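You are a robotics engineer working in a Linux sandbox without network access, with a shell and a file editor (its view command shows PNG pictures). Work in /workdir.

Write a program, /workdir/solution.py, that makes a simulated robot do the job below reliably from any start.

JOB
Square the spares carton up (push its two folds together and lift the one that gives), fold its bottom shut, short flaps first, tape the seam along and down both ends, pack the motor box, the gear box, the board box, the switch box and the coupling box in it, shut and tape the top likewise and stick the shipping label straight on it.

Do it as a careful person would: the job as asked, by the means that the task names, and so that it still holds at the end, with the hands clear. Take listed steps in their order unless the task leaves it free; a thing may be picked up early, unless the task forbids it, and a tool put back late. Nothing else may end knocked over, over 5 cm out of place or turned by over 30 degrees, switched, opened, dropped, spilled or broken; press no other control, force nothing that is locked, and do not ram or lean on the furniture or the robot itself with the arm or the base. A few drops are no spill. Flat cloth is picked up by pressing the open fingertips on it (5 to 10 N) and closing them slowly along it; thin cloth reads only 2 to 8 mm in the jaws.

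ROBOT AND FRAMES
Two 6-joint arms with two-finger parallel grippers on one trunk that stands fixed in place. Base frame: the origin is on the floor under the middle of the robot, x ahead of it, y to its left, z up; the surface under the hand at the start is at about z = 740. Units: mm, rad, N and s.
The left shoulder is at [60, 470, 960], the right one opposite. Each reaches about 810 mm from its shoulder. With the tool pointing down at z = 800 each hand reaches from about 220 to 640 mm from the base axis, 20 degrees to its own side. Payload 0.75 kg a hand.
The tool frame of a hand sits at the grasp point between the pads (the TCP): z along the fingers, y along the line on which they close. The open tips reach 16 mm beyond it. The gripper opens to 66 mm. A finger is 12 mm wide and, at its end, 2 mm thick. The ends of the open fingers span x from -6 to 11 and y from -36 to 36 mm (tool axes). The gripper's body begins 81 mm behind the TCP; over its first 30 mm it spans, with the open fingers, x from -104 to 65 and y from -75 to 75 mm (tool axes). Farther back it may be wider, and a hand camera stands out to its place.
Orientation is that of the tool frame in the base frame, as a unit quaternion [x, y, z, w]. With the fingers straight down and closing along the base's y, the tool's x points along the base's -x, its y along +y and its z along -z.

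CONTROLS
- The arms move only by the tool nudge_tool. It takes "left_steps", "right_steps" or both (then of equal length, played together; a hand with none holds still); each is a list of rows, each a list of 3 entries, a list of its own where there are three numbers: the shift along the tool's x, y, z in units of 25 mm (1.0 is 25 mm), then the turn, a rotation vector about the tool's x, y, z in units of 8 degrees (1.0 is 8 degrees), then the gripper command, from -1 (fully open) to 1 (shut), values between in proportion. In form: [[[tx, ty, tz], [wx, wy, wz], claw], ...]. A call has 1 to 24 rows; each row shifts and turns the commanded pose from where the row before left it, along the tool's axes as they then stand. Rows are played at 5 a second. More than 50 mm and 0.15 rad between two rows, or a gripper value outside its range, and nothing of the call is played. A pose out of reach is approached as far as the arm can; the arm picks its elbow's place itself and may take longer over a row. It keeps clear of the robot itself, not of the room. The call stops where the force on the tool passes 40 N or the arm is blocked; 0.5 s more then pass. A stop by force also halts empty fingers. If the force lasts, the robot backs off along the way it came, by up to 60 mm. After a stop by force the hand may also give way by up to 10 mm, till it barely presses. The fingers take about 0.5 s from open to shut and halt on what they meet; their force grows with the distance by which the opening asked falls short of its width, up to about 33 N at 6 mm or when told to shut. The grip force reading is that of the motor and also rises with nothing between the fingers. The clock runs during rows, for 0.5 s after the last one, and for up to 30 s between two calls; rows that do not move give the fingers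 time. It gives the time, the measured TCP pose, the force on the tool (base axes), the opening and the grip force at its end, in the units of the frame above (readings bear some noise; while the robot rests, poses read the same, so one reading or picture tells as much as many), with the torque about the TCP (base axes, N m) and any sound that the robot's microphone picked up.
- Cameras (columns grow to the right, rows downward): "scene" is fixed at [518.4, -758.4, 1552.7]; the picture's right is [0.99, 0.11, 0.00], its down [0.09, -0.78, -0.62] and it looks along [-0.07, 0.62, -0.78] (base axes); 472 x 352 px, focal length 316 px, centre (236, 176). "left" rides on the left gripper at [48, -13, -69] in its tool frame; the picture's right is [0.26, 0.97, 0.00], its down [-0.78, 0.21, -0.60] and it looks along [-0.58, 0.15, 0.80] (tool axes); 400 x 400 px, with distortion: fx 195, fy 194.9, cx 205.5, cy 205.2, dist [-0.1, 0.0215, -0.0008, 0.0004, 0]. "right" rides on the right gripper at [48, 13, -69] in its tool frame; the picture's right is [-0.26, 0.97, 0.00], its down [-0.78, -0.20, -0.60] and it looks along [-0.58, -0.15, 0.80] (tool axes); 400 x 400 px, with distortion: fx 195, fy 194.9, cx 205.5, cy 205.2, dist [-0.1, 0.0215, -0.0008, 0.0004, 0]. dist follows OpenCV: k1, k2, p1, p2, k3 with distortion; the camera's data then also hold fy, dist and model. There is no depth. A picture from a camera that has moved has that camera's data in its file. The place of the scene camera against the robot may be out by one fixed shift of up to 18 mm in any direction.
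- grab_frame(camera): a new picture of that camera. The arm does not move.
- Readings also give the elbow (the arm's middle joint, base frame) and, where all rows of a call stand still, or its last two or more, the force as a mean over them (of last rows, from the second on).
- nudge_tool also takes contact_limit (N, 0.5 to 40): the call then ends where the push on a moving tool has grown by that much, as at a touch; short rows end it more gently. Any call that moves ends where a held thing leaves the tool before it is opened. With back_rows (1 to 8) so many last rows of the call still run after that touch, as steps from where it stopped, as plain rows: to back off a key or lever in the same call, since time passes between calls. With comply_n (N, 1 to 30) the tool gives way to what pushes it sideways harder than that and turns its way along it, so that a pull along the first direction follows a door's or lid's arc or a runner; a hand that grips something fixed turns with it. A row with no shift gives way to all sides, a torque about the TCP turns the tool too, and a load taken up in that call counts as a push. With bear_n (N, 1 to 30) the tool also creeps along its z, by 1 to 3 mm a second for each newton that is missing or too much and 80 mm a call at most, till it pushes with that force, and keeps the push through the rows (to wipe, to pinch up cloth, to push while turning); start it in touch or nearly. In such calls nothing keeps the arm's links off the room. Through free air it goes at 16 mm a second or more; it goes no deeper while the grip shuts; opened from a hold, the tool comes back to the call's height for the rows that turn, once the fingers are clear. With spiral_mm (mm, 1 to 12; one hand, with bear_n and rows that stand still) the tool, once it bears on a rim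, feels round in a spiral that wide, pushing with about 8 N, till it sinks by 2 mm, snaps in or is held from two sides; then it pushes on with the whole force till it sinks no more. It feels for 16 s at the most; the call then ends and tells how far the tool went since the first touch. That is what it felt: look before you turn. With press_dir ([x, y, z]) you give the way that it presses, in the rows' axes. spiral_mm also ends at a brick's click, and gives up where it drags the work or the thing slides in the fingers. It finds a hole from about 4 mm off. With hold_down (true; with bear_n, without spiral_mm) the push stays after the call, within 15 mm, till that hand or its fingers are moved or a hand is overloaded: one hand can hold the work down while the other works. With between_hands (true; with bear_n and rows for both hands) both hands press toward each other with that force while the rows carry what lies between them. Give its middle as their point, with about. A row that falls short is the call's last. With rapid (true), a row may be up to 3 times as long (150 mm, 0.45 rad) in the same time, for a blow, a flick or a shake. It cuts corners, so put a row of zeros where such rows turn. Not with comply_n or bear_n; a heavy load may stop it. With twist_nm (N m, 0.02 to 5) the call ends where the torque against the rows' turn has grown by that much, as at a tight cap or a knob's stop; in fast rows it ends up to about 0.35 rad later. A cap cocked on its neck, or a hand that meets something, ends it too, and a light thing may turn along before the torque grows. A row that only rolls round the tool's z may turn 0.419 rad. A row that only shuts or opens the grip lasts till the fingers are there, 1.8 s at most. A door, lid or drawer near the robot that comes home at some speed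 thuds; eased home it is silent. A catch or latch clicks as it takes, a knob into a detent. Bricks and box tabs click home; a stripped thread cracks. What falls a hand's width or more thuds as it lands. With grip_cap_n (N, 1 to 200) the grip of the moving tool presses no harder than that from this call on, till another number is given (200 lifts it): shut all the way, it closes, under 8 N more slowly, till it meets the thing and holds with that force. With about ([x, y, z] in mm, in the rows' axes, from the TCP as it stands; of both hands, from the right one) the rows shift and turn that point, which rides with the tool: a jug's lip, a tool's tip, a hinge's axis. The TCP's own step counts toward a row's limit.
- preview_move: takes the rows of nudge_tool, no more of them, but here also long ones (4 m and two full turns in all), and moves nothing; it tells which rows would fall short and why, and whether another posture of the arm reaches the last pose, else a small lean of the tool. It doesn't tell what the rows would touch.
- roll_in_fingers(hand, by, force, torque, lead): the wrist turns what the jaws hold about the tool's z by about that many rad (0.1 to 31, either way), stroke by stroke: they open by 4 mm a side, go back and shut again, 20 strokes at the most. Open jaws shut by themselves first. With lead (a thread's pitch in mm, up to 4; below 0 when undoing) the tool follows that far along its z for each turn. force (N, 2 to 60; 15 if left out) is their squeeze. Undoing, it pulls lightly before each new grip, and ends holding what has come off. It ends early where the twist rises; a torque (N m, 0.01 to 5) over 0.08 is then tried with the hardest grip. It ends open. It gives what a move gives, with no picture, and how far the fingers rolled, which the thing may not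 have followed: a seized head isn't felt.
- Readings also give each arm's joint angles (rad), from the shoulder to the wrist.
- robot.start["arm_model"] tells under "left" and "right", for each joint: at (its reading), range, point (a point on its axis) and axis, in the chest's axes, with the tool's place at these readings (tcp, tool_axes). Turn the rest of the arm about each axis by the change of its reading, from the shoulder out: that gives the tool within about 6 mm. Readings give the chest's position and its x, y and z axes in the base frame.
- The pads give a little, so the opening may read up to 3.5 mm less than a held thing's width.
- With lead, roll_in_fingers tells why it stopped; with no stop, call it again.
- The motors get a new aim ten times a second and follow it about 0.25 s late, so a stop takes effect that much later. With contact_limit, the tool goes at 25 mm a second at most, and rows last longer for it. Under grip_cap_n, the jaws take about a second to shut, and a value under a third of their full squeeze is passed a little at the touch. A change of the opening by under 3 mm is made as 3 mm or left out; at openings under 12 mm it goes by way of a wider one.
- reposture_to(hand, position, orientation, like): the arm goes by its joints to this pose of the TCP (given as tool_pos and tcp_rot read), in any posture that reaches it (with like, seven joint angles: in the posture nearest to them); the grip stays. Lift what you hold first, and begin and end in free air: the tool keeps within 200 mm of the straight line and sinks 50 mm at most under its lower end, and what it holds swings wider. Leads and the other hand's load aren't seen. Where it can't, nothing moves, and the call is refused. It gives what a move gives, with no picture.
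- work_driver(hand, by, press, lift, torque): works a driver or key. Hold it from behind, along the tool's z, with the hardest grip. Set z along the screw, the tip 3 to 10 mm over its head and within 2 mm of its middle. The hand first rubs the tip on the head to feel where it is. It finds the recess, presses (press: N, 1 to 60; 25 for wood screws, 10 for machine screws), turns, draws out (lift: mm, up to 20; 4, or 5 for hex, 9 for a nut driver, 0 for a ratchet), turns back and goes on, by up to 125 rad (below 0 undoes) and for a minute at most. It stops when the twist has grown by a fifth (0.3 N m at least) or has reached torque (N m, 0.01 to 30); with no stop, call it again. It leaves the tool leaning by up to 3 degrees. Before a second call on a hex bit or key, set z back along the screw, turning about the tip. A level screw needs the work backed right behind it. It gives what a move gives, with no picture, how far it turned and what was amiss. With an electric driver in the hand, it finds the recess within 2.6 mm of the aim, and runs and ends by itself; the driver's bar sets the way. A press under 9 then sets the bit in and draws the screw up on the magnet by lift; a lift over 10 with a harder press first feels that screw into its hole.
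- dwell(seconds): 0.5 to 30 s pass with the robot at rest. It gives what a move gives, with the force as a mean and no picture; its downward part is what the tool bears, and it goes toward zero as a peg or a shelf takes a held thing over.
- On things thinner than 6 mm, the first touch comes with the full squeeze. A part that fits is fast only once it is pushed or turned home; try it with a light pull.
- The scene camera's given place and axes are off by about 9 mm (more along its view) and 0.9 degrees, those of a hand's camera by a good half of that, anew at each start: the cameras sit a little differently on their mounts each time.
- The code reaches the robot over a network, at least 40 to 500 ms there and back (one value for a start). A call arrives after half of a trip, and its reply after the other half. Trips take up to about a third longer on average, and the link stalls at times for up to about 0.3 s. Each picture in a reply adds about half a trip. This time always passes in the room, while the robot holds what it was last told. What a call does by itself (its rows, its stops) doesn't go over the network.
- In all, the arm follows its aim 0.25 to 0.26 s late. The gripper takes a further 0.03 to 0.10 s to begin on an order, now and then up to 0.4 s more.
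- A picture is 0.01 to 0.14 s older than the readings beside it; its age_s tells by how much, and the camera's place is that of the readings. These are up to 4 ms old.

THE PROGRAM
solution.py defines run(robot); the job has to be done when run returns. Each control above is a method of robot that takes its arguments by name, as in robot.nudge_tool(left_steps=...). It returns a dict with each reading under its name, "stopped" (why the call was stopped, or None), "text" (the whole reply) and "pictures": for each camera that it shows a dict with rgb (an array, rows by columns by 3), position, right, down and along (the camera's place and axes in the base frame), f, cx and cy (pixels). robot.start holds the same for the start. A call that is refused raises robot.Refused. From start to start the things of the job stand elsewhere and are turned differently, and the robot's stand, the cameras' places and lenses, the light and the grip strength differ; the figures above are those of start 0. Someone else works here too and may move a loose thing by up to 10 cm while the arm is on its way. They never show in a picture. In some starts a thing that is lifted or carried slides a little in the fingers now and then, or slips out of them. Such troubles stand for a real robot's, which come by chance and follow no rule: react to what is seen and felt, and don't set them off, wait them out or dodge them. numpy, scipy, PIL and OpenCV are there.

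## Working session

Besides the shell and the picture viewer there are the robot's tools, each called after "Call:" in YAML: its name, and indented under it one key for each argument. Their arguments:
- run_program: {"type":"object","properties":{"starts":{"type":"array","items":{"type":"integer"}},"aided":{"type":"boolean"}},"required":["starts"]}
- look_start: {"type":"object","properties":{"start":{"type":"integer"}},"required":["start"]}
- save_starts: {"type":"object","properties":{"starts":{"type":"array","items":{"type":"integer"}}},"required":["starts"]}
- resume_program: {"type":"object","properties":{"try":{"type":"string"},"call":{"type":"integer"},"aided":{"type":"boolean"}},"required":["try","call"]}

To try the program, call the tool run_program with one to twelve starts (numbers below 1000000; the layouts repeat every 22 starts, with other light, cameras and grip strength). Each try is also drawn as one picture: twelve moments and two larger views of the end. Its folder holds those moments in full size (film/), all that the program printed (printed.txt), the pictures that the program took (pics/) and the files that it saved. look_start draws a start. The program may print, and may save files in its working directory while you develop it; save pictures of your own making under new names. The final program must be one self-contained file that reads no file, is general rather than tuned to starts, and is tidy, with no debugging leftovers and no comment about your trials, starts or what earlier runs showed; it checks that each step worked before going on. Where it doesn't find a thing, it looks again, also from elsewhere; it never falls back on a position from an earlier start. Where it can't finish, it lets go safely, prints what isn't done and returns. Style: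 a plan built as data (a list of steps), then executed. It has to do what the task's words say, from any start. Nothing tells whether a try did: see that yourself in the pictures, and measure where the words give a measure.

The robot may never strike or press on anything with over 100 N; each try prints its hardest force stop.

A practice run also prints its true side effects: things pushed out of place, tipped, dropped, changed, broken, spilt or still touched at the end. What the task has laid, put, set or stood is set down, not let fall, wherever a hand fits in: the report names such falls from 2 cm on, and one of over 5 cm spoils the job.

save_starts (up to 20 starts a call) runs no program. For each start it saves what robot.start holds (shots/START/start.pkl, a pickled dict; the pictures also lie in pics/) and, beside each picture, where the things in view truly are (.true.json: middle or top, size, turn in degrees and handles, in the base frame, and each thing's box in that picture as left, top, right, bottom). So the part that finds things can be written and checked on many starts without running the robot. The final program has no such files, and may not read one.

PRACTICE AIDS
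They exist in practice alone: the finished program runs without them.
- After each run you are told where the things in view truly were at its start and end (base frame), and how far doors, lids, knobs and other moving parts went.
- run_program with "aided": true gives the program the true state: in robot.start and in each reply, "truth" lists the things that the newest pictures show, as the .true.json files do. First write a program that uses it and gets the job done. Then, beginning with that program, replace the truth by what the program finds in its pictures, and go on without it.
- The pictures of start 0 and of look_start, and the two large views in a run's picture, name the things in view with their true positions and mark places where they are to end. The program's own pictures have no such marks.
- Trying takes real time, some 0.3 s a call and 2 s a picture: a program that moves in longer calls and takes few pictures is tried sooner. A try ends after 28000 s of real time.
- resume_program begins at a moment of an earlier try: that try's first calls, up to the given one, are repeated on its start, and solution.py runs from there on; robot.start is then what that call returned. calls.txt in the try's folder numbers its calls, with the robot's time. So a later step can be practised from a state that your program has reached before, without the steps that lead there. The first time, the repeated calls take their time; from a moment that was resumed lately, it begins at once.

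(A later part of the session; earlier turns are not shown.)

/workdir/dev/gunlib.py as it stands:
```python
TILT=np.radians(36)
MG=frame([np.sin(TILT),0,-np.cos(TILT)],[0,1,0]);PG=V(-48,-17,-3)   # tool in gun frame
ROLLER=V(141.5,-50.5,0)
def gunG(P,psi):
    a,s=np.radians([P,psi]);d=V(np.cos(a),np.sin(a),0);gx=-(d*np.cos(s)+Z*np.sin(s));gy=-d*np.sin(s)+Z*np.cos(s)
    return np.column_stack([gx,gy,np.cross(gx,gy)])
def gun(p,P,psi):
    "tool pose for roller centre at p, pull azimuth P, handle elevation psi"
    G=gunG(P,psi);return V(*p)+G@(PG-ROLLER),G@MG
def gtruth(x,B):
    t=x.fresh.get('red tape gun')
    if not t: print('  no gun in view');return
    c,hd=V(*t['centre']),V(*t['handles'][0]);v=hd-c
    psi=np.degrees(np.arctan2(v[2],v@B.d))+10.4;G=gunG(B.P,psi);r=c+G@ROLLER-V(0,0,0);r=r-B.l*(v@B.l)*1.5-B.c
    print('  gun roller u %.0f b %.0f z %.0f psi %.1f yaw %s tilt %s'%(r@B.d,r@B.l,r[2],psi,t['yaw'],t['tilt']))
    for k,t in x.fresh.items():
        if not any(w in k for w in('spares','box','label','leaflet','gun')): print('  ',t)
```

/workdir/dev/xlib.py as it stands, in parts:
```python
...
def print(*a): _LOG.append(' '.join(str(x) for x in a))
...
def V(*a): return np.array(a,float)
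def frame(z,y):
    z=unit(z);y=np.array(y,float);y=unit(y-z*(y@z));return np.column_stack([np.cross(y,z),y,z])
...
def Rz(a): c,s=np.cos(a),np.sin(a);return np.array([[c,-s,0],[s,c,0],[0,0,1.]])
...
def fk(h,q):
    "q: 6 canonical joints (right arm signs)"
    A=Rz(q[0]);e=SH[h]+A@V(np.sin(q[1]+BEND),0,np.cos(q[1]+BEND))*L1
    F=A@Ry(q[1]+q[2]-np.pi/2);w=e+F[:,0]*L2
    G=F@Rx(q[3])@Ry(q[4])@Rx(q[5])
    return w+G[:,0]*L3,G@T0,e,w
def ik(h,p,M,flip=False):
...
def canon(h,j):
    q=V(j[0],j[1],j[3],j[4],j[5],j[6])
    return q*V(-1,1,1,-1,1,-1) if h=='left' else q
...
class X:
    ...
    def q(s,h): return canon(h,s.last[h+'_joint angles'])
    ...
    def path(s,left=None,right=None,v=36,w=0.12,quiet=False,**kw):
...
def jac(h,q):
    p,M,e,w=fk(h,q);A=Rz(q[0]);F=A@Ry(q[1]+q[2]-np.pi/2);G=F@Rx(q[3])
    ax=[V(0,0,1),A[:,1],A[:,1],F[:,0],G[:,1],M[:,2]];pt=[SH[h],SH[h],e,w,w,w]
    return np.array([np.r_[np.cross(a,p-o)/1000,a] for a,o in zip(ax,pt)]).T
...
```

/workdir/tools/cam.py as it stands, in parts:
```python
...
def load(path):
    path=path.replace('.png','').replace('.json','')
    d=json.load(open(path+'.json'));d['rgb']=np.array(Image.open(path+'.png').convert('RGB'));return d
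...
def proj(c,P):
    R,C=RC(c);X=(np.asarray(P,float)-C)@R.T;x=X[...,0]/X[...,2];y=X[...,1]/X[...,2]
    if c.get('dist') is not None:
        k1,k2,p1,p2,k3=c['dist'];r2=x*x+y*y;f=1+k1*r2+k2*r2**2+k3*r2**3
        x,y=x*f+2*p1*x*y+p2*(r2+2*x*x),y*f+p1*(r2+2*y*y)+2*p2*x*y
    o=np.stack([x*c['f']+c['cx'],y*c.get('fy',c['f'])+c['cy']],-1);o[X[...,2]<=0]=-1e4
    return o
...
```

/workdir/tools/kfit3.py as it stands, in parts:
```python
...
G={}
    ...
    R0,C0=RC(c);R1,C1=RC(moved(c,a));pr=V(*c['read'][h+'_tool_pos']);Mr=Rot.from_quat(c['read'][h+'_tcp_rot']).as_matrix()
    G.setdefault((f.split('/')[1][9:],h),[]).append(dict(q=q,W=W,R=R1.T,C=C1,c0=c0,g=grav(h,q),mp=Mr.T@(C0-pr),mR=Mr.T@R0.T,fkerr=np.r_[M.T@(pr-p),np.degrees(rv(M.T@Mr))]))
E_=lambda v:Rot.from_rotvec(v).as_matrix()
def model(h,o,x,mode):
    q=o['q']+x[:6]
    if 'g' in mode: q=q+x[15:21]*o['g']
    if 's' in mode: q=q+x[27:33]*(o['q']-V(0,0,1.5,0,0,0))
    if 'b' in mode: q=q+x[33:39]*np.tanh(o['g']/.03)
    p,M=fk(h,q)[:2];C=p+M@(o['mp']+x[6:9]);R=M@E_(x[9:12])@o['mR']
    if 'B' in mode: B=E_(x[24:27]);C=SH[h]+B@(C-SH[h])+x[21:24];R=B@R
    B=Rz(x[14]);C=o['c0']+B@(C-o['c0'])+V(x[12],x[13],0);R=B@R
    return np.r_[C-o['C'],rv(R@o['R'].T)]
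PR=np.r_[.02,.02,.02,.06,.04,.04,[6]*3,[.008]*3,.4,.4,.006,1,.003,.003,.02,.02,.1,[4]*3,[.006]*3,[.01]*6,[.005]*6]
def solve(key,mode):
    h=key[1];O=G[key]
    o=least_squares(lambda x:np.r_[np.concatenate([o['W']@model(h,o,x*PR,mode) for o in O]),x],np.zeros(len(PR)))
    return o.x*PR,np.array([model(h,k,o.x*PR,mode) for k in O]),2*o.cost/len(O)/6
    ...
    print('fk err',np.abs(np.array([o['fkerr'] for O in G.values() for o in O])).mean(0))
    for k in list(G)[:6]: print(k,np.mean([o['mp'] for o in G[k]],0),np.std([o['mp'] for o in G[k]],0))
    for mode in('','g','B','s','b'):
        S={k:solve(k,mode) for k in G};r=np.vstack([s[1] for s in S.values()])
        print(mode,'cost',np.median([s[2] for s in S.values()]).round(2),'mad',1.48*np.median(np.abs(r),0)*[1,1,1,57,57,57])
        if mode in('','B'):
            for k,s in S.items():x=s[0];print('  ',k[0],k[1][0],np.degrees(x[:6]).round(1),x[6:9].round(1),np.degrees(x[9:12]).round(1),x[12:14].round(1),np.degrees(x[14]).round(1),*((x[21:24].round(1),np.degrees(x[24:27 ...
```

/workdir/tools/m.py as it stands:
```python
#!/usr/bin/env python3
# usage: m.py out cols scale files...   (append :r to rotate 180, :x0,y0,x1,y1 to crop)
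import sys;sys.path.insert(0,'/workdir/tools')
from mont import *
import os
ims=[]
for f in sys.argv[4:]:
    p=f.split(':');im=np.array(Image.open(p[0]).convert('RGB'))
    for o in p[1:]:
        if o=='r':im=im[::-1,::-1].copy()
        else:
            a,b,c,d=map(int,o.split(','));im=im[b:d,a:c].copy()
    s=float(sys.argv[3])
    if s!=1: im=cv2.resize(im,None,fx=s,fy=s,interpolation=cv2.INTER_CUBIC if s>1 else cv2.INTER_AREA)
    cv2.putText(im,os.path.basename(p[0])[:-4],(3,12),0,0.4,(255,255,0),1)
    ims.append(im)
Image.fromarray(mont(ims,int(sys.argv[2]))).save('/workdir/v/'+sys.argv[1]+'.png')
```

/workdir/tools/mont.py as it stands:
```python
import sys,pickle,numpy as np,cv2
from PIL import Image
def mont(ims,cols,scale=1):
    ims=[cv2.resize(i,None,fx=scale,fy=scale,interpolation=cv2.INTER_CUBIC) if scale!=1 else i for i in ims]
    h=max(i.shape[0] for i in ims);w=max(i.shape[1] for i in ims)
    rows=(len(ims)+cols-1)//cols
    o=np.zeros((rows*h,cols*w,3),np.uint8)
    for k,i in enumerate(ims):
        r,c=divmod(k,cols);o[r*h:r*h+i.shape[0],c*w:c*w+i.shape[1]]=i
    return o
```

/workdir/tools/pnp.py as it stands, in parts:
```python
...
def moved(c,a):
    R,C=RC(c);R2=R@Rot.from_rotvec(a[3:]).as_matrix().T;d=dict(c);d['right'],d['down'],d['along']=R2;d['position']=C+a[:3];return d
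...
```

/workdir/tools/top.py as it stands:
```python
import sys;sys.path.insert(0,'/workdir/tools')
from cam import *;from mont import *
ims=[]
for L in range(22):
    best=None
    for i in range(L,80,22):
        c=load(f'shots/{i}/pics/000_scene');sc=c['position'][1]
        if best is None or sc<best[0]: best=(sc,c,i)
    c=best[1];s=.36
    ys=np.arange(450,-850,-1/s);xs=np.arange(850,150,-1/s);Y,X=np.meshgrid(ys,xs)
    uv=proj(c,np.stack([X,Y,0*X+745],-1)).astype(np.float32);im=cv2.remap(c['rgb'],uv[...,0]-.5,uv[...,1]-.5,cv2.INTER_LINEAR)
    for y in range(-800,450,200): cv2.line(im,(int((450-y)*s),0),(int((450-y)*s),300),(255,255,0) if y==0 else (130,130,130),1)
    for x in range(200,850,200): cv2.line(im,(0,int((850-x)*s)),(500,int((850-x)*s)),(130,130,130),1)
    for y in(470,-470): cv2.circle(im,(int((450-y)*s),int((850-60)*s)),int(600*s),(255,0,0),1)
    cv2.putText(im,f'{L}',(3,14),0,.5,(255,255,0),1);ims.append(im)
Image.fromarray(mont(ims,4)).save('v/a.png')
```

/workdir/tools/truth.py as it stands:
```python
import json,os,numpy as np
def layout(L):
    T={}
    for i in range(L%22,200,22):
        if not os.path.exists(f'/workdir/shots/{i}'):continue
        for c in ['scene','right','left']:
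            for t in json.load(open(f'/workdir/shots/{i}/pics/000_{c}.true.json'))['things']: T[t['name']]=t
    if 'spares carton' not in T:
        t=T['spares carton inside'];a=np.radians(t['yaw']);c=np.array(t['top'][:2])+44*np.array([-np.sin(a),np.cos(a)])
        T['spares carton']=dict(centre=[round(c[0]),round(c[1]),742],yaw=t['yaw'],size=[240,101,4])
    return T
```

```bash
cd /workdir; python3 - <<'E'
s=open('tools/kfit3.py').read()
s=s.replace("G.setdefault(","import os;k=int(f[-7:-5]);pf=f[:-7]+'%02d.json'%(k-1);qp=canon(h,json.load(open(pf))['read'][h+'_joint angles']) if k else ik(h,V(300,520 if h=='left' else -520,1020),frame([.3,0,-1],[0,1,0]))[0]\n    G.setdefault(").replace("dict(q=q,","dict(q=q,dq=np.tanh((q-qp)/.01),")
s=s.replace("    p,M=fk(h,q)[:2];C=","    if 'd' in mode: q=q+x[39:45]*o['dq']\n    p,M=fk(h,q)[:2];C=").replace("[.005]*6]","[.005]*6,[.01]*6]")
s=s.replace("for mode in('','g','B','s','b'):","for mode in('d','dg','dB','ds','db'):").replace("if mode in('','B'):","if mode in('d',):").replace("*((x[21:24].round(1),np.degrees(x[24:27]).round(1)) if mode else ())","np.degrees(x[39:45]).round(2)").replace("    for k in list(G)[:6]: print","    for k in list(G)[:0]: print")
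open('tools/kfit3.py','w').write(s)
E
python3 tools/kfit3.py
```

```text
fk err [0.34 0.34 0.29 0.05 0.07 0.07]
d cost 4.5 mad [2.86 1.51 1.43 0.22 0.24 0.22]
   0 l [-0.2  0.2  0.   1.5  0.9  0.8] [-8.1 -1.   9.1] [-0.2 -0.3  0. ] [-0.2  0.5] -0.2 [-0.02 -0.01  0.02 -0.03 -0.01 -0.01] 4.1
   0 r [ 0.4 -0.1  0.1 -1.1 -1.   1. ] [-0.4  4.   3.1] [-0.3 -0.2  0.1] [-1.4 -0.7] -0.4 [-0.04 -0.02 -0.03  0.01 -0.1  -0.08] 4.8
   10 l [-0.3  0.2 -0.4  1.   0.2 -0.4] [-8.7  2.9 12.5] [-0.3 -0.5 -0. ] [-0.2  0.4] -0.4 [-0.02  0.01 -0.01  0.06  0.02 -0.12] 5.1
   10 r [-1.1  0.2 -0.4  2.8  2.1  0.3] [ 0.9 -0.4  0.2] [0.7 0.1 0.1] [3.5 1. ] 0.9 [-0.   -0.12  0.03 -0.02  0.05 -0.01] 8.7
   12 l [ 0.5  0.7 -0.9 -1.1  0.8 -2.6] [ 6.3 -2.2 -9.1] [ 0.1 -0.1 -0.1] [-0.4  1. ] -0.8 [-0.04 -0.03 -0.01 -0.03 -0.    0.05] 2.7
   12 r [-0.   0.4 -0.2  0.3 -1.3 -3.5] [-4.2 -1.7  2.6] [ 0.1 -0.1 -0.3] [-3.3 -0.5] -0.9 [ 0.    0.01 -0.01 -0.07  0.07  0.12] 7.1
   15 l [ 0.4  0.4 -0.3  2.4  3.3 -1. ] [-5.2  1.6  4.4] [-0.2 -0.2 -0. ] [ 1.3 -2.5] -0.7 [ 0.   -0.01  0.04 -0.1  -0.01  0.02] 4.2
   15 r [-1.4 -0.2 -0.1  1.6  3.3  1.2] [-5.3 -5.9 15.2] [-0.5  0.   0.1] [2.9 3.1] 1.3 [-0.01 -0.01  0.02  0.05 -0.09 -0.  ] 7.6
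   16 l [ 1.   0.3 -0.8 -3.6 -0.9 -2. ] [-0.6 -0.8 -5.8] [ 0.  -0.3 -0. ] [-0.3  0.5] -0.2 [-0.01 -0.02 -0.03 -0.02 -0.06 -0.03] 7.5
   16 r [ 0.5  0.1 -0.1 -0.4 -1.1 -1.8] [ 0.7 -5.2  3.8] [-0.8 -0.5 -0.2] [-1.  -0.7] 0.0 [ 0.04  0.   -0.01 -0.02 -0.02 -0.02] 7.4
   2 l [-0.7  0.  -0.6  1.3 -1.4  0.3] [-0.9 -2.3 -1.2] [-0.1 -0.4 -0. ] [-1.   1.8] 0.6 [-0.02  0.01 -0.04 -0.1  -0.01 -0.04] 3.8
   2 r [ 1.6  0.5 -0.6 -3.8  0.6 -0.4] [5.8 3.3 0.9] [ 0.2  0.  -0.1] [-1.  -0.6] 0.1 [-0.01 -0.06 -0.   -0.02  0.02 -0.01] 3.5
   21 l [-0.9  0.3 -0.2  3.1 -0.1 -1.7] [ 7.8 -4.  -9.3] [-0.2 -0.3 -0.1] [ 0.1 -0.3] 0.3 [ 0.01  0.   -0.02 -0.05 -0.04  0.01] 3.9
   21 r [ 1.2  0.2 -0.5 -3.7  1.2 -1.7] [ 2.5 -4.6  2.1] [-0.2 -0.  -0.1] [0.8 0.3] -0.1 [ 0.03 -0.12 -0.04 -0.11 -0.09  0.02] 6.8
   5 l [-2.6  0.8 -0.5  7.4 -0.2  0.5] [-5.7 -0.5  1.5] [-0.   0.5  0. ] [ 0.5 -1.1] 0.6 [ 0.01 -0.05 -0.03 -0.01 -0.   -0.03] 3.1
   5 r [ 0.5 -0.3  0.7 -2.1 -0.3  3.4] [ 4.2  0.5 -6.6] [ 0.   0.2 -0. ] [2.7 1.6] 0.1 [-0.05 -0.02 -0.01  0.02 -0.01 -0.05] 3.6
dg cost 4.12 mad [2.71 1.51 1.35 0.2  0.27 0.21]
dB cost 3.72 mad [2.39 1.01 1.15 0.14 0.24 0.2 ]
ds cost 3.97 mad [2.82 1.59 1.3  0.21 0.3  0.22]
db cost 4.46 mad [2.58 1.57 1.47 0.21 0.25 0.22]
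```

```bash
cd /workdir; python3 tools/kfit.py | head -5; cat > /tmp/a.py <<'E'
import sys;sys.path[:0]=['dev','tools']
from kfit3 import *
np.set_printoptions(precision=2)
rows=[]
for k in G:
    x,r,c=solve(k,'B');fs=[d for d in D if d[0].split('/')[1][9:]==k[0] and d[1]==k[1]]
    for o,e,d in zip(G[k],r,fs):
        c=d[2];q=o['q'];p,M,_,_=fk(k[1],q);J=jac(k[1],q);Jc=J.copy();Jc[:3]=J[:3]*1000+np.cross(J[3:].T,o['C']-p).T
        A=o['W']@Jc;b=o['W']@e
        gain=[1-np.sum((b-A[:,j]*(A[:,j]@b)/(A[:,j]@A[:,j]))**2)/(b@b) for j in range(6)]
        d0=np.degrees((A[:,0]@b)/(A[:,0]@A[:,0]))
        mv=M@(o['mp']-np.mean([u['mp'] for u in G[k]],0));mv0=mv@Jc[:3,0]/np.linalg.norm(Jc[:3,0])
        rows.append([d0,c['age_s'],mv0,o['dq'][0],q[0],b@b,*gain,e[5]*57])
rows=np.array(rows);print(np.corrcoef(rows[:,:5].T)[0],np.corrcoef(np.abs(rows[:,0]),rows[:,1])[0,1]);print('gain',(rows[:,6:12]*rows[:,5:6]).sum(0)/rows[:,5].sum())
print(np.histogram(rows[:,0],np.arange(-.8,.81,.1))[0],np.histogram(rows[:,12],np.arange(-.8,.81,.1))[0])
E
python3 /tmp/a.py
```

```text
mode 0 chi 2.16 rms [1.98 1.79 1.29 0.23 0.24 0.23] shared deg [-0. -0. -0. -0. -0. -0. -0. -0.]
   ('011_start1', 'left') [ 0.73  1.43 -1.16 -0.38  2.39  1.18] [-9.33  1.8  -2.05] [0.06 0.32 0.17]
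   ('011_start1', 'right') [-0.84 -0.38  0.01  1.15  2.13 -0.68] [-10.24   0.16  12.84] [-0.21 -0.1  -0.16]
   ('011_start23', 'left') [ 0.76  0.9  -1.01 -0.26  2.66  1.07] [  7.    -2.27 -11.62] [ 0.33 -0.17  0.15]
   ('011_start23', 'right') [-0.96 -0.15 -0.31  1.1   2.28 -0.53] [-2.04  0.73  0.22] [-0.62 -0.05 -0.17]
[ 1.    0.04  0.06 -0.05 -0.05] 0.08863710832779217
gain [0.16 0.14 0.13 0.14 0.11 0.2 ]
[ 0  0  0  0  1  3 16 84 78 15  4  1  0  1  0  0] [ 0  2  1  8  8 14 24 31 46 30 16  9  8  0  2  1]
```

```bash
cd /workdir; cat > /tmp/a.py <<'E'
import sys;sys.path[:0]=['dev','tools']
from cam import *;from mont import mont;import glob
ims=[]
for s in(0,15,21):
  for h in 'lr':
    A=np.array([load(f)['rgb'] for f in sorted(glob.glob(f'runs/063_start{s}/c{h}??.json'))[:5]]).max(3).max(0)
    im=cv2.resize(np.clip(A[120:280,90:330]*1.6,0,255).astype(np.uint8),None,fx=2.6,fy=2.6,interpolation=cv2.INTER_CUBIC);ims.append(np.dstack([im]*3))
Image.fromarray(mont(ims,2)).save('v/a.png')
E
python3 /tmp/a.py
```

```text
(no output)
```

View /workdir/v/a.png

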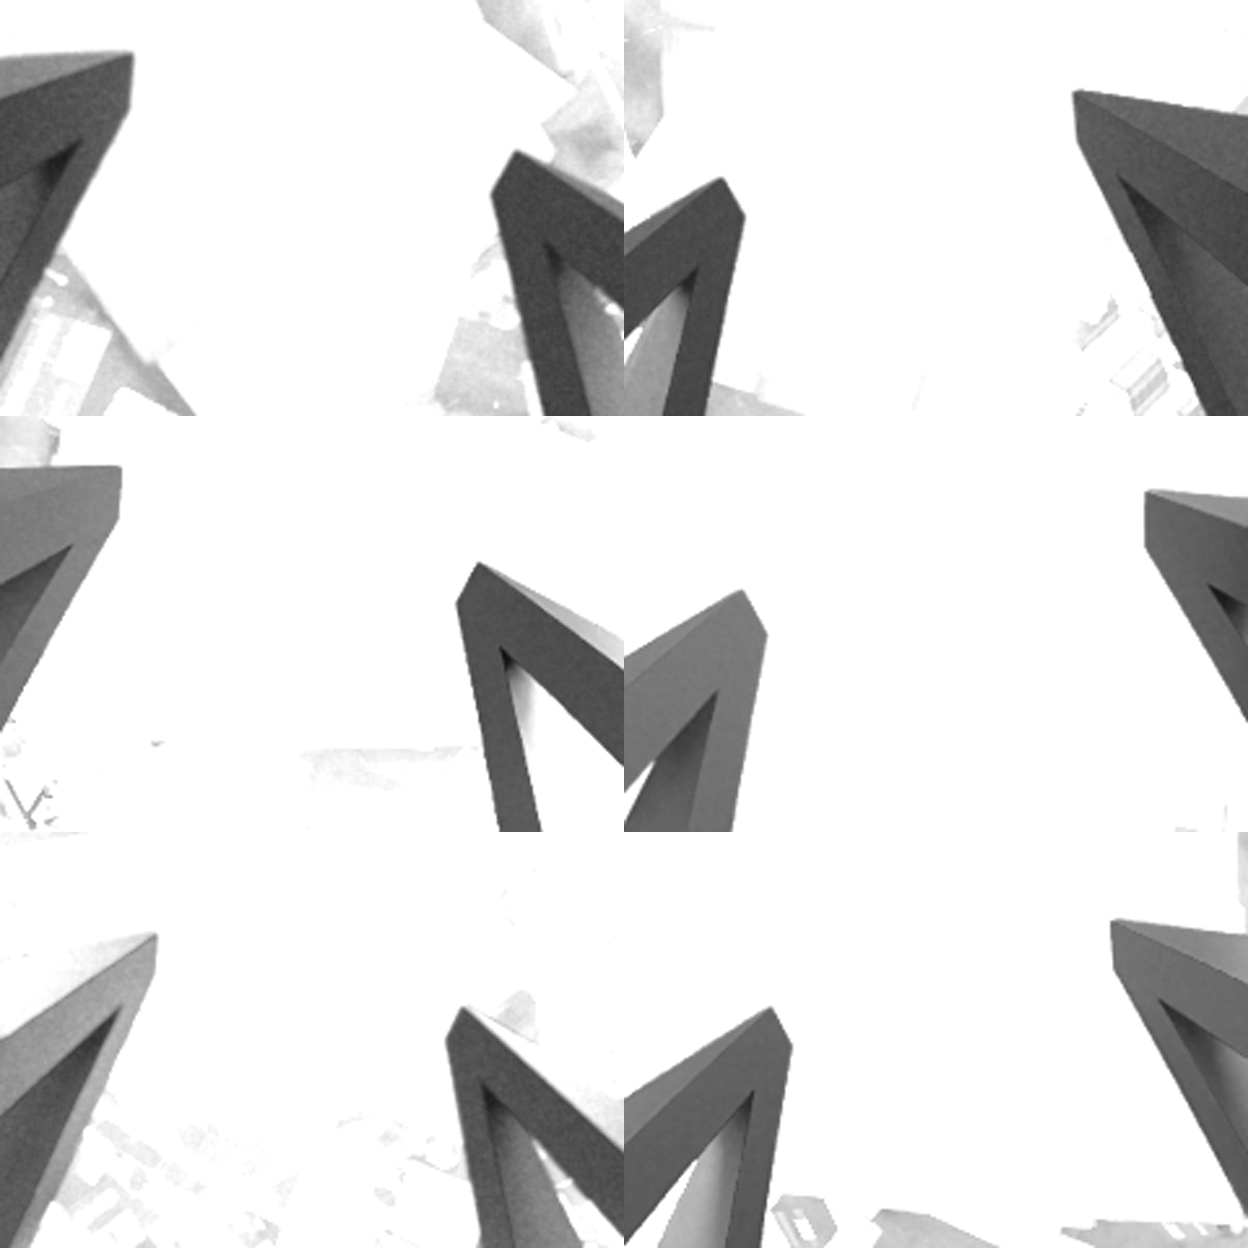

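```bash
cd /workdir
python3 tools/top.py; python3 - <<'E'
import sys,glob,json;sys.path.insert(0,'tools')
from truth import *
for L in range(22):
    T=layout(L)
    for f in glob.glob(f'runs/063_start{L}/*.json'):
        if 'data' in f: continue
        for t in json.load(open(f))['truth']: T[t['name']]=t
    print(L,[(T[n].get('centre')[:2],T[n]['yaw']) if n in T else None for n in('shipping label','leaflet')],T.get('leaflet',{}).get('size'))
E
```

```text
0 [([557.0, 163.0], -75.0), ([848.0, -249.0], -72.0)] [420.0, 193.0, 265.0]
1 [([645.0, 175.0], -90.0), None] None
2 [([656.0, 139.0], -99.0), None] None
3 [([636.0, 68.0], -91.0), None] None
4 [([674.0, 164.0], -112.0), None] None
5 [([633.0, 84.0], -108.0), None] None
6 [([585.0, 58.0], -76.0), None] None
7 [([686.0, 143.0], -87.0), None] None
8 [([645.0, 125.0], -90.0), None] None
9 [([704.0, 175.0], -102.0), None] None
10 [([652.0, -105.0], -96.0), ([767.0, -541.0], -91.0)] [420.0, 193.0, 265.0]
11 [([632.0, 85.0], -98.0), None] None
12 [([542.0, -45.0], -78.0), ([851.0, -449.0], -93.0)] [420.0, 193.0, 265.0]
13 [([582.0, 36.0], -86.0), None] None
14 [([599.0, 60.0], -103.0), None] None
15 [([608.0, 135.0], -68.0), None] None
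16 [([696.0, 148.0], -91.0), None] None
17 [([647.0, -68.0], -80.0), None] None
18 [([596.0, 127.0], -90.0), None] None
19 [([590.0, 90.0], -74.0), None] None
20 [([646.0, 80.0], -104.0), ([792.0, -340.0], -82.0)] [420.0, 193.0, 265.0]
21 [([637.0, -69.0], -73.0), None] None
```

View /workdir/v/a.png

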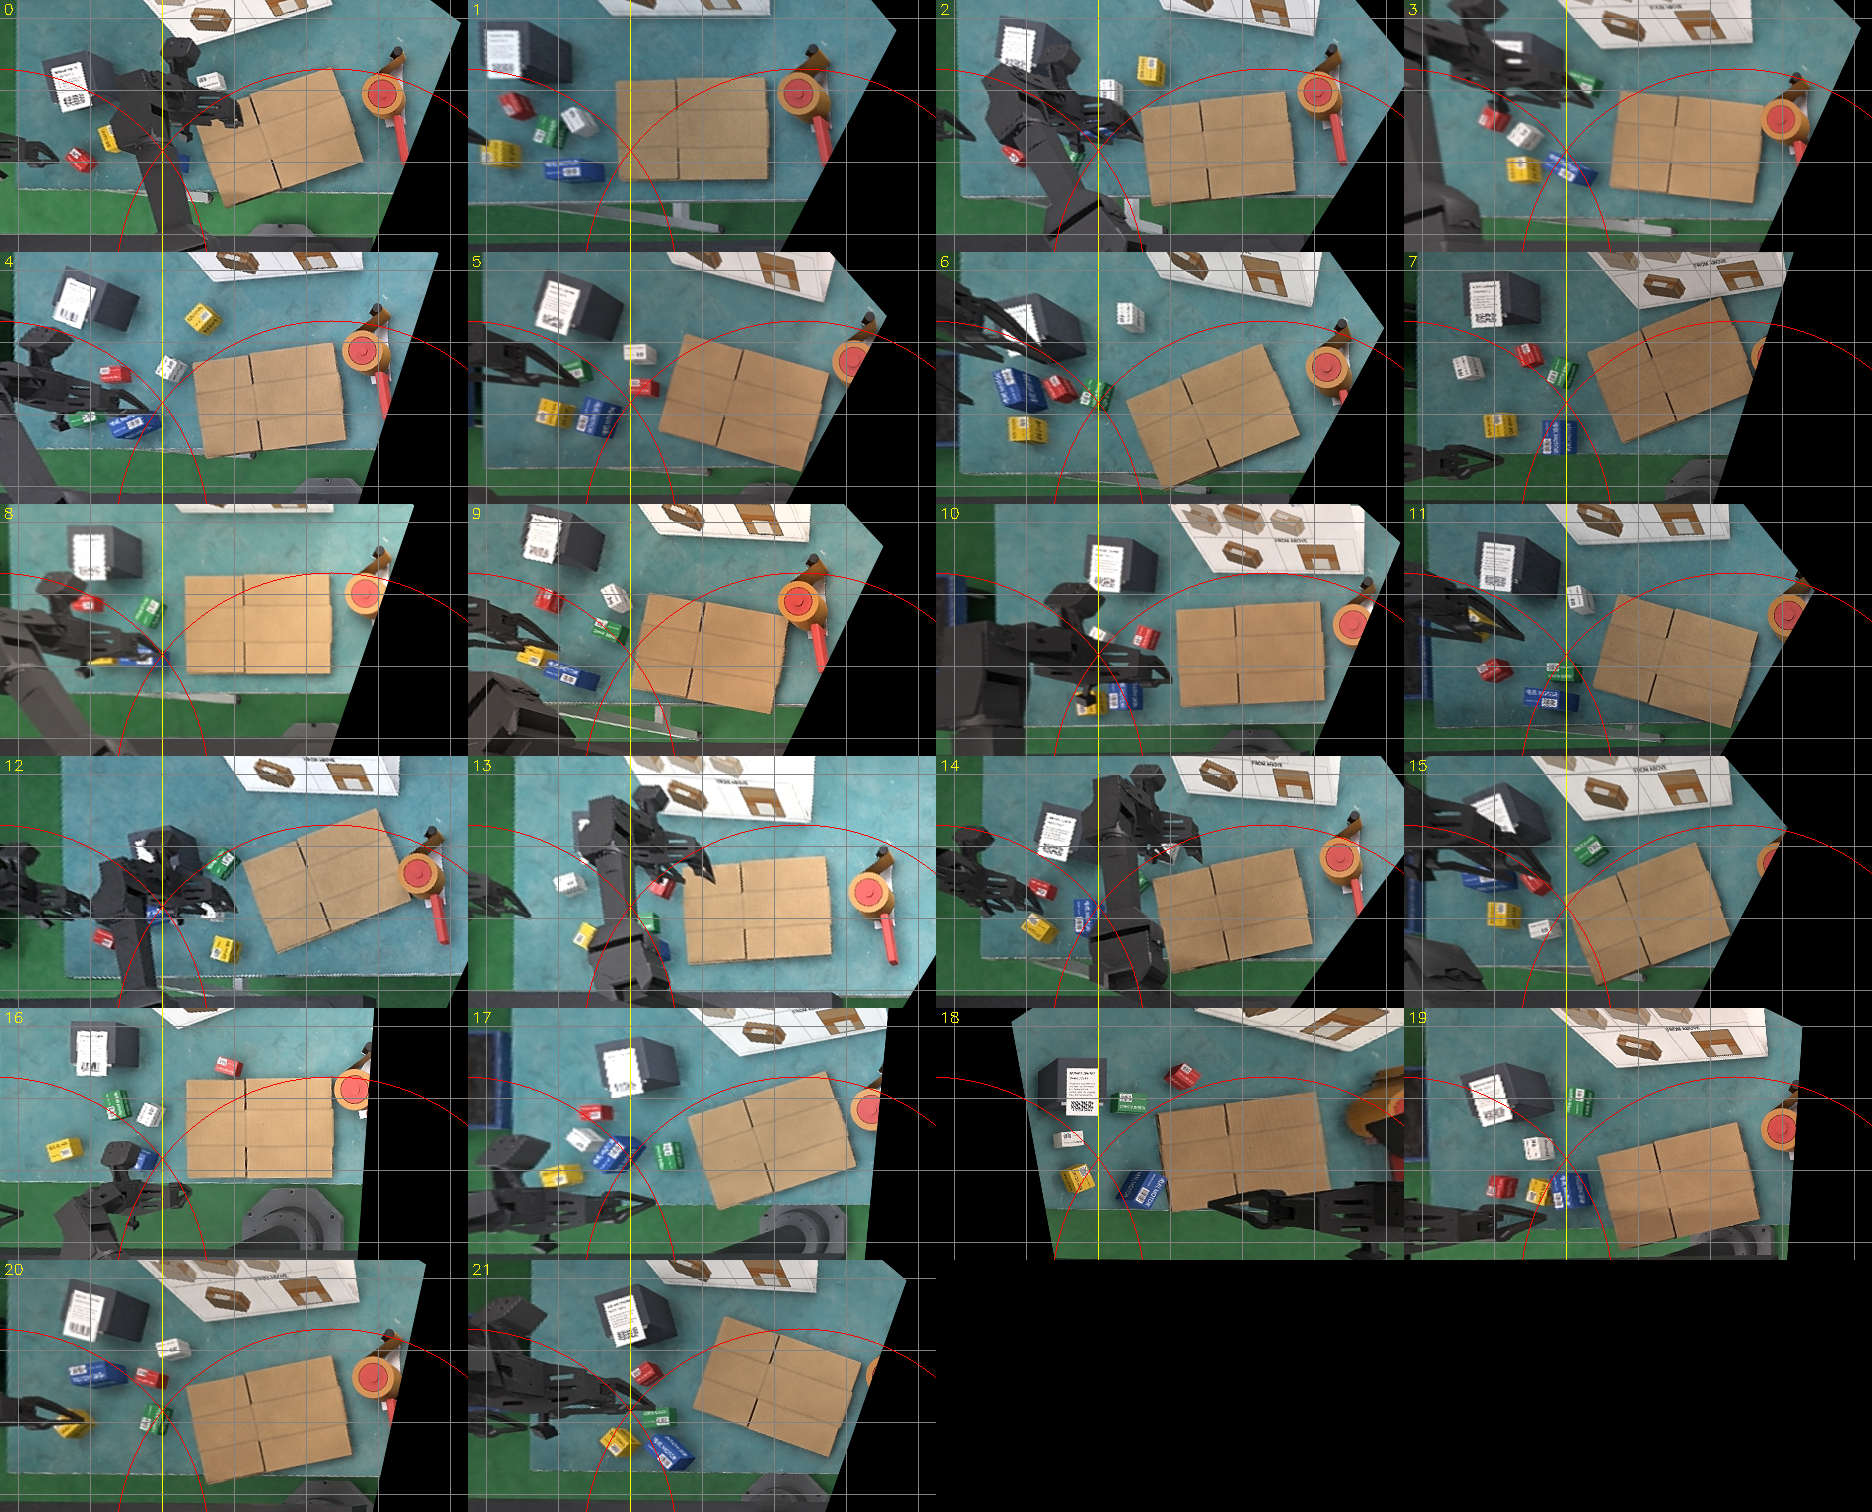

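```bash
cd /workdir; cat > /tmp/a.py <<'E'
import sys;sys.path.insert(0,'/workdir/tools')
from cam import *;from mont import *
ims=[]
for L in (0,2,5,10,12,15,16,21):
    c=load(f'runs/063_start{L}/s_gun');s=.5
    ys=np.arange(-300,-1150,-1/s);xs=np.arange(900,150,-1/s);Y,X=np.meshgrid(ys,xs)
    uv=proj(c,np.stack([X,Y,0*X+740],-1)).astype(np.float32);im=cv2.remap(c['rgb'],uv[...,0]-.5,uv[...,1]-.5,cv2.INTER_LINEAR)
    for y in range(-1100,-300,100): cv2.line(im,(int((-300-y)*s),0),(int((-300-y)*s),400),(255,255,0) if y==-800 else (130,130,130),1)
    for x in range(200,900,100): cv2.line(im,(0,int((900-x)*s)),(500,int((900-x)*s)),(255,255,0) if x==500 else (130,130,130),1)
    cv2.putText(im,f'{L}',(3,14),0,.5,(255,255,0),1);ims.append(im)
Image.fromarray(mont(ims,4)).save('v/a.png')
E
python3 /tmp/a.py
```

```text
(no output)
```

View /workdir/v/a.png

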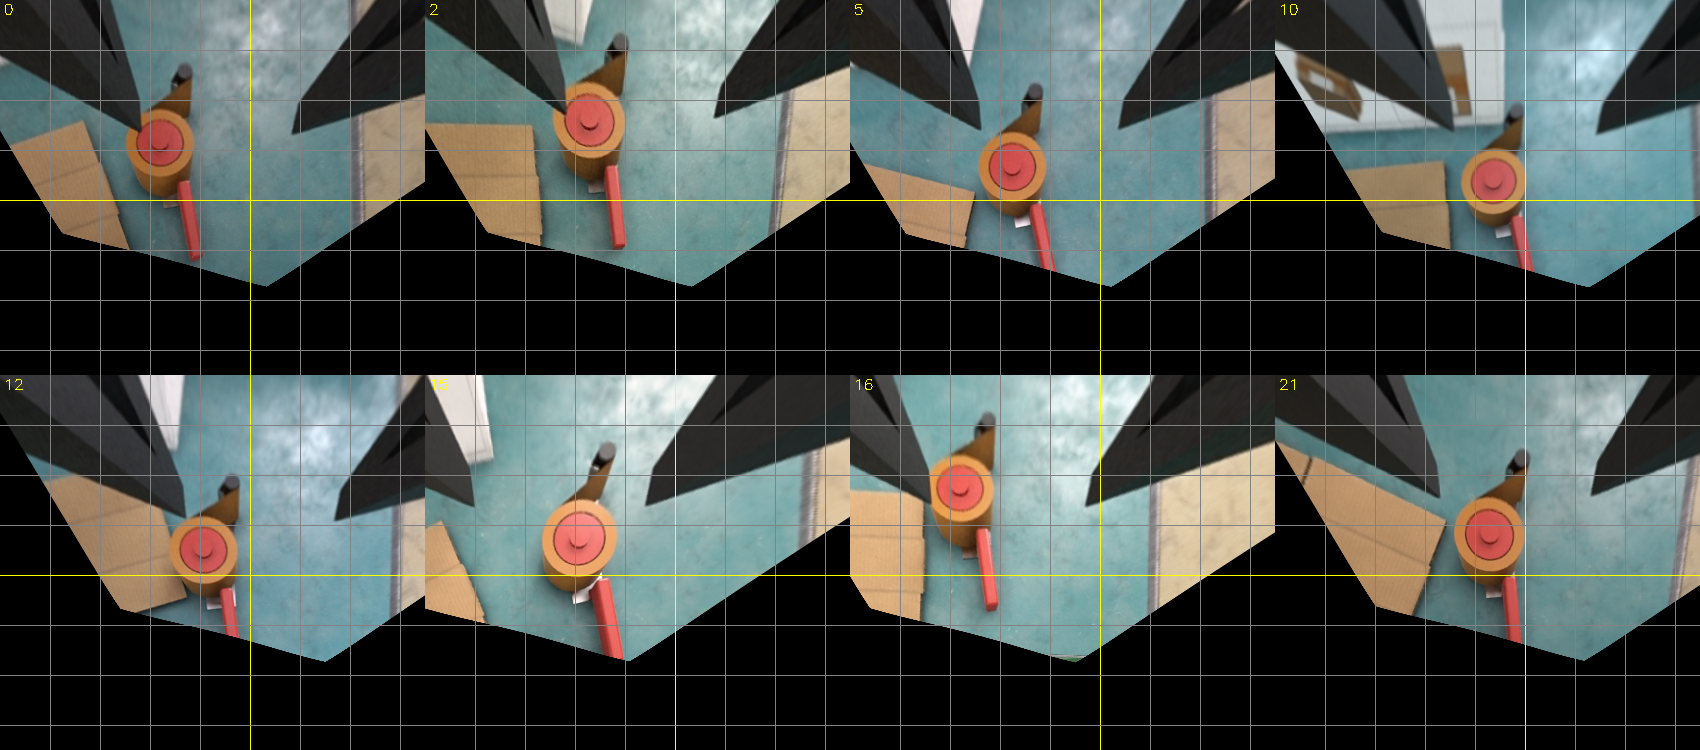

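```bash
cd /workdir
cat > /tmp/a.py <<'E'
import sys;sys.path[:0]=['dev','tools']
from cam import *;from truth import layout
import colorsys
S={}
for s in range(80):
    T=layout(s)
    for cam in('scene',):
        c=load(f'shots/{s}/pics/000_{cam}');im=c['rgb'].astype(float)
        def samp(P):
            uv=proj(c,P).astype(int);ok=(uv>=0).all(1)&(uv[:,0]<im.shape[1])&(uv[:,1]<im.shape[0]);return im[uv[ok,1],uv[ok,0]]
        t=T['spares carton'];a=np.radians(t['yaw']);u=np.array([np.cos(a),np.sin(a),0]);v=np.array([-u[1],u[0],0]);r=np.random.default_rng(0).uniform(-1,1,(400,2))
        px=samp(np.array(t['centre'])+u*85+u*r[:,:1]*170+v*r[:,1:]*110);px=px[px[:,0]>px[:,2]*1.15]
        S.setdefault('card',[]).append(np.median(px,0))
        px=samp(np.array([500,-100,740])+np.c_[r*[170,400],0*r[:,0]]);px=px[(px[:,2]>px[:,0]*1.15)&(px[:,1]>px[:,0]*1.1)]
        S.setdefault('table',[]).append(np.median(px,0))
for k,v in S.items():
    v=np.array(v);L=np.log(v);print(k,np.median(v,0),'bright',np.percentile(v.mean(1),[0,50,100]).round(),'logR/G',np.percentile(L[:,0]-L[:,1],[0,10,50,90,100]).round(2),'logB/G',np.percentile(L[:,2]-L[:,1],[0,10,50,90,100]).round(2))
L=np.log(np.array(S['table']))-np.log(np.array(S['card']));print('rel',np.percentile(L[:,0]-L[:,1],[0,10,50,90,100]).round(2),np.percentile(L[:,2]-L[:,1],[0,10,50,90,100]).round(2),np.percentile(L.mean(1),[0,10,50,90,100]).round(2))
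E
python3 /tmp/a.py; python3 tools/m.py out 4 1.1 runs/063_start{0,2,12,15}/s_boxes.png runs/063_start{5,10,16,21}/s_scene.png; ls runs/05[2-9]*/*.png runs/06[01]*/*.png | grep -v film | tr '\n' ' ' | sed 's/runs\///g;s/_start1//g' | cut -c1-1500
```

```text
card [174.  136.5  99. ] bright [105. 137. 178.] logR/G [0.16 0.2  0.24 0.28 0.29] logB/G [-0.39 -0.38 -0.32 -0.26 -0.23]
table [ 86.5 122.  123. ] bright [ 87. 112. 153.] logR/G [-0.45 -0.4  -0.35 -0.3  -0.24] logB/G [-0.06 -0.03  0.01  0.07  0.09]
rel [-0.64 -0.62 -0.59 -0.55 -0.49] [0.29 0.32 0.34 0.35 0.37] [-0.37 -0.27 -0.19 -0.12 -0.06]
052/s2.png 052/s3.png 053/s0.png 053/s1.png 053/s2.png 053/s3.png 053/s4.png 053/s5.png 053/s6.png 053/s7.png 054/s0.png 054/s1.png 054/s2.png 054/s3.png 054/s4.png 054/s5.png 054/s6.png 054/s7.png 055/s0.png 055/s1.png 055/s2.png 055/s3.png 055/s4.png 055/s5.png 055/s6.png 055/s7.png 055/s8.png 055/s9.png 056/s0.png 056/s1.png 056/s2.png 056/s3.png 056/s4.png 056/s5.png 056/s6.png 056/s7.png 056/s8.png 056/s9.png 057/n.png 057/z.png 058/s0.png 058/s1.png 058/s2.png 058/s3.png 058/s4.png 058/s5.png 058/s6.png 058/s7.png 058/s8.png 058/s9.png 059/n.png 059/z.png 060/a0.png 060/a1.png 060/a2.png 060/a3.png 060/a4.png 060/a5.png 060/a6.png 060/n.png 060/s0.png 060/s1.png 060/s2.png 060/s3.png 060/s4.png 060/s5.png 060/s6.png 060/z.png 
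```

View /workdir/v/out.png

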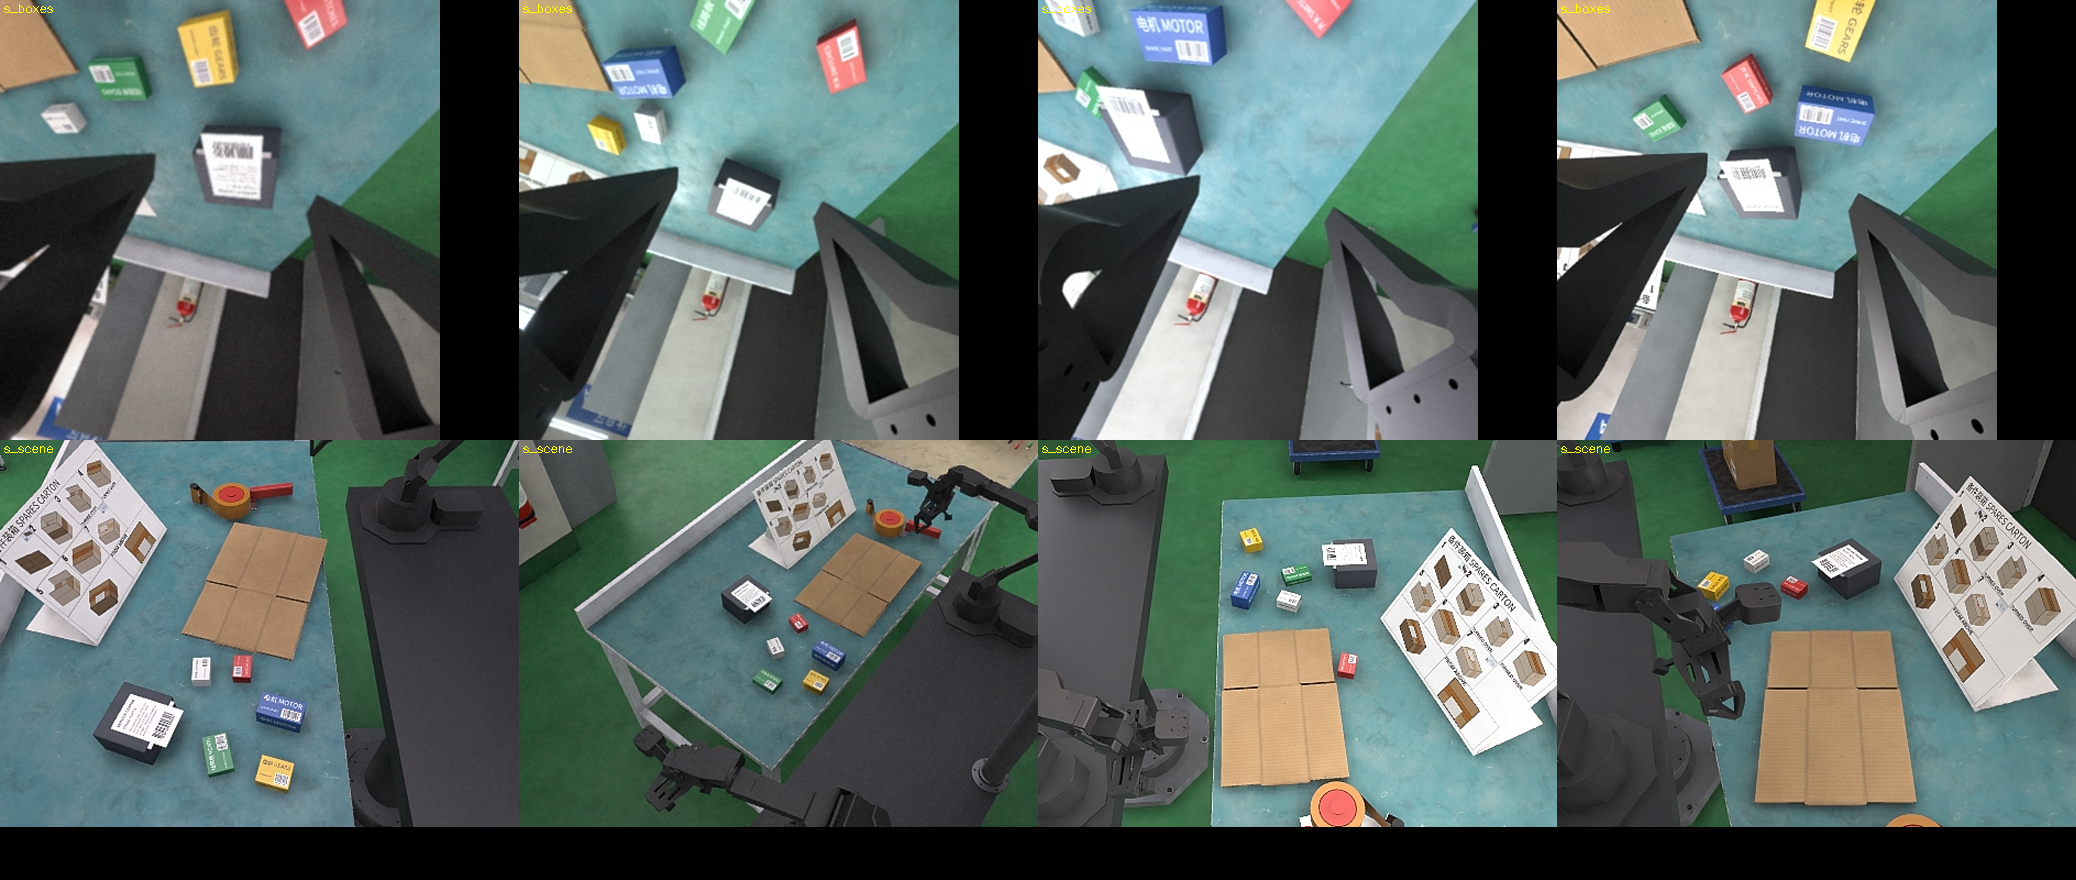

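```bash
cd /workdir; cat > /tmp/a.py <<'E'
import sys;sys.path[:0]=['dev','tools']
from pnp import *
from truth import layout
D=[d for d in pickle.load(open('v/pnp2.pkl','rb')) if d[7]<.2]
S={};r=np.random.default_rng(0).uniform(-1,1,(300,3))
for f,h,c,a,*_ in D:
    im=load(f)['rgb'].astype(float);d=moved(c,a);eye=d['position']
    def samp(k,P):
        uv=proj(d,P).astype(int)
        if (uv<0).any() or (uv>399).any() or (uv[:,1].max()>150 and (uv[:,0].min()<160 or uv[:,0].max()>250)): return
        S.setdefault(k,[]).append(np.median(im[uv[:,1],uv[:,0]],0))
    for t in c['truth']:
        y=np.radians(t['yaw']);K=Rz(y)
        if t['name'].endswith('box'):
            hs=V(*t['size'])/2;o=V(*t['centre'])
            samp(t['name']+' top',o+(r*[.8,.8,0]+[0,0,1])*hs@K.T)
            e=K.T@(eye-o);i=np.argmax(np.abs(e[:2]));m=np.full(3,.7);m[i]=0;n=np.zeros(3);n[i]=np.sign(e[i])
            if abs(e[i])>.6*e[2]: samp(t['name']+' side',o+(r*m+n)*hs@K.T)
            samp('table',V(*o[:2],740)+(r*[5,5,0]+n*(hs+25))@K.T)
        if 'gun' in t['name']:
            o=V(*t['centre']);samp('hub',o+(r*[20,20,0]+[38,7.5,26])@K.T);samp('handle',o+(r*[40,6,0]+[-90,-17,16])@K.T);samp('roll',o+(r*[3,6,0]+[38-46,7.5,25])@K.T)
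        if 'feeder' in t['name']: samp('feeder',V(*t['centre'])+(r*[5,30,0]+[50,0,37])@K.T)
        if 'shipping' in t['name']: samp('label',V(*t['centre'])+(r*[30,50,0])@K.T)
for k,v in sorted(S.items()):
    v=np.array(v);L=np.log(v+8);p=lambda x:np.percentile(x,[3,20,50,80,97]).round(2).tolist();print(f'{k:18s}',len(v),'lum',np.percentile(v.mean(1),[3,50,97]).round(),'a',p(L[:,0]-L[:,1]),'b',p(L[:,2]-L[:,1]))
for run in('052','053'):
  for l in open(glob.glob(f'runs/{run}*')[0]+'/log.txt'):
    if l.startswith('STATE up'):
        s=json.loads(l.split(' ',2)[2]);q=V(*s['qw']['right']);p,M=fk('right',q)[:2];exec(open('dev/gunlib.py').read());com=M@MG.T@(V(30,0,0)-PG)
        F=V(0,0,-5);tq=jac('right',q).T@np.r_[F,np.cross(com/1000,F)];print(run,q.round(2).tolist(),tq.round(2).tolist(),np.round(s['bias']['right'],4).tolist(),(tq/(V(*s['bias']['right'])+1e-9)).round().tolist())
E
python3 /tmp/a.py; ls runs/0*/pics/*right.png | sed 's/runs\///;s/_start//' | awk -F/ '{print $1}' | uniq -c | tr '\n' ' '
```

```text
      1 0032       5 0040      11 0050       7 0060       2 0070       2 0101      15 0111      15 01123       4 0121       1 0131       2 0161       1 0171       6 0191       5 0201       1 0211       1 0221       4 0281       1 0291       1 0371      15 0630      14 06310      15 06312      15 06315      15 06316      15 0632      13 06321      15 0635 Traceback (most recent call last):
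  File "/tmp/a.py", line 13, in <module>
    y=np.radians(t['yaw']);K=Rz(y)
                 ~^^^^^^^
KeyError: 'yaw'
```

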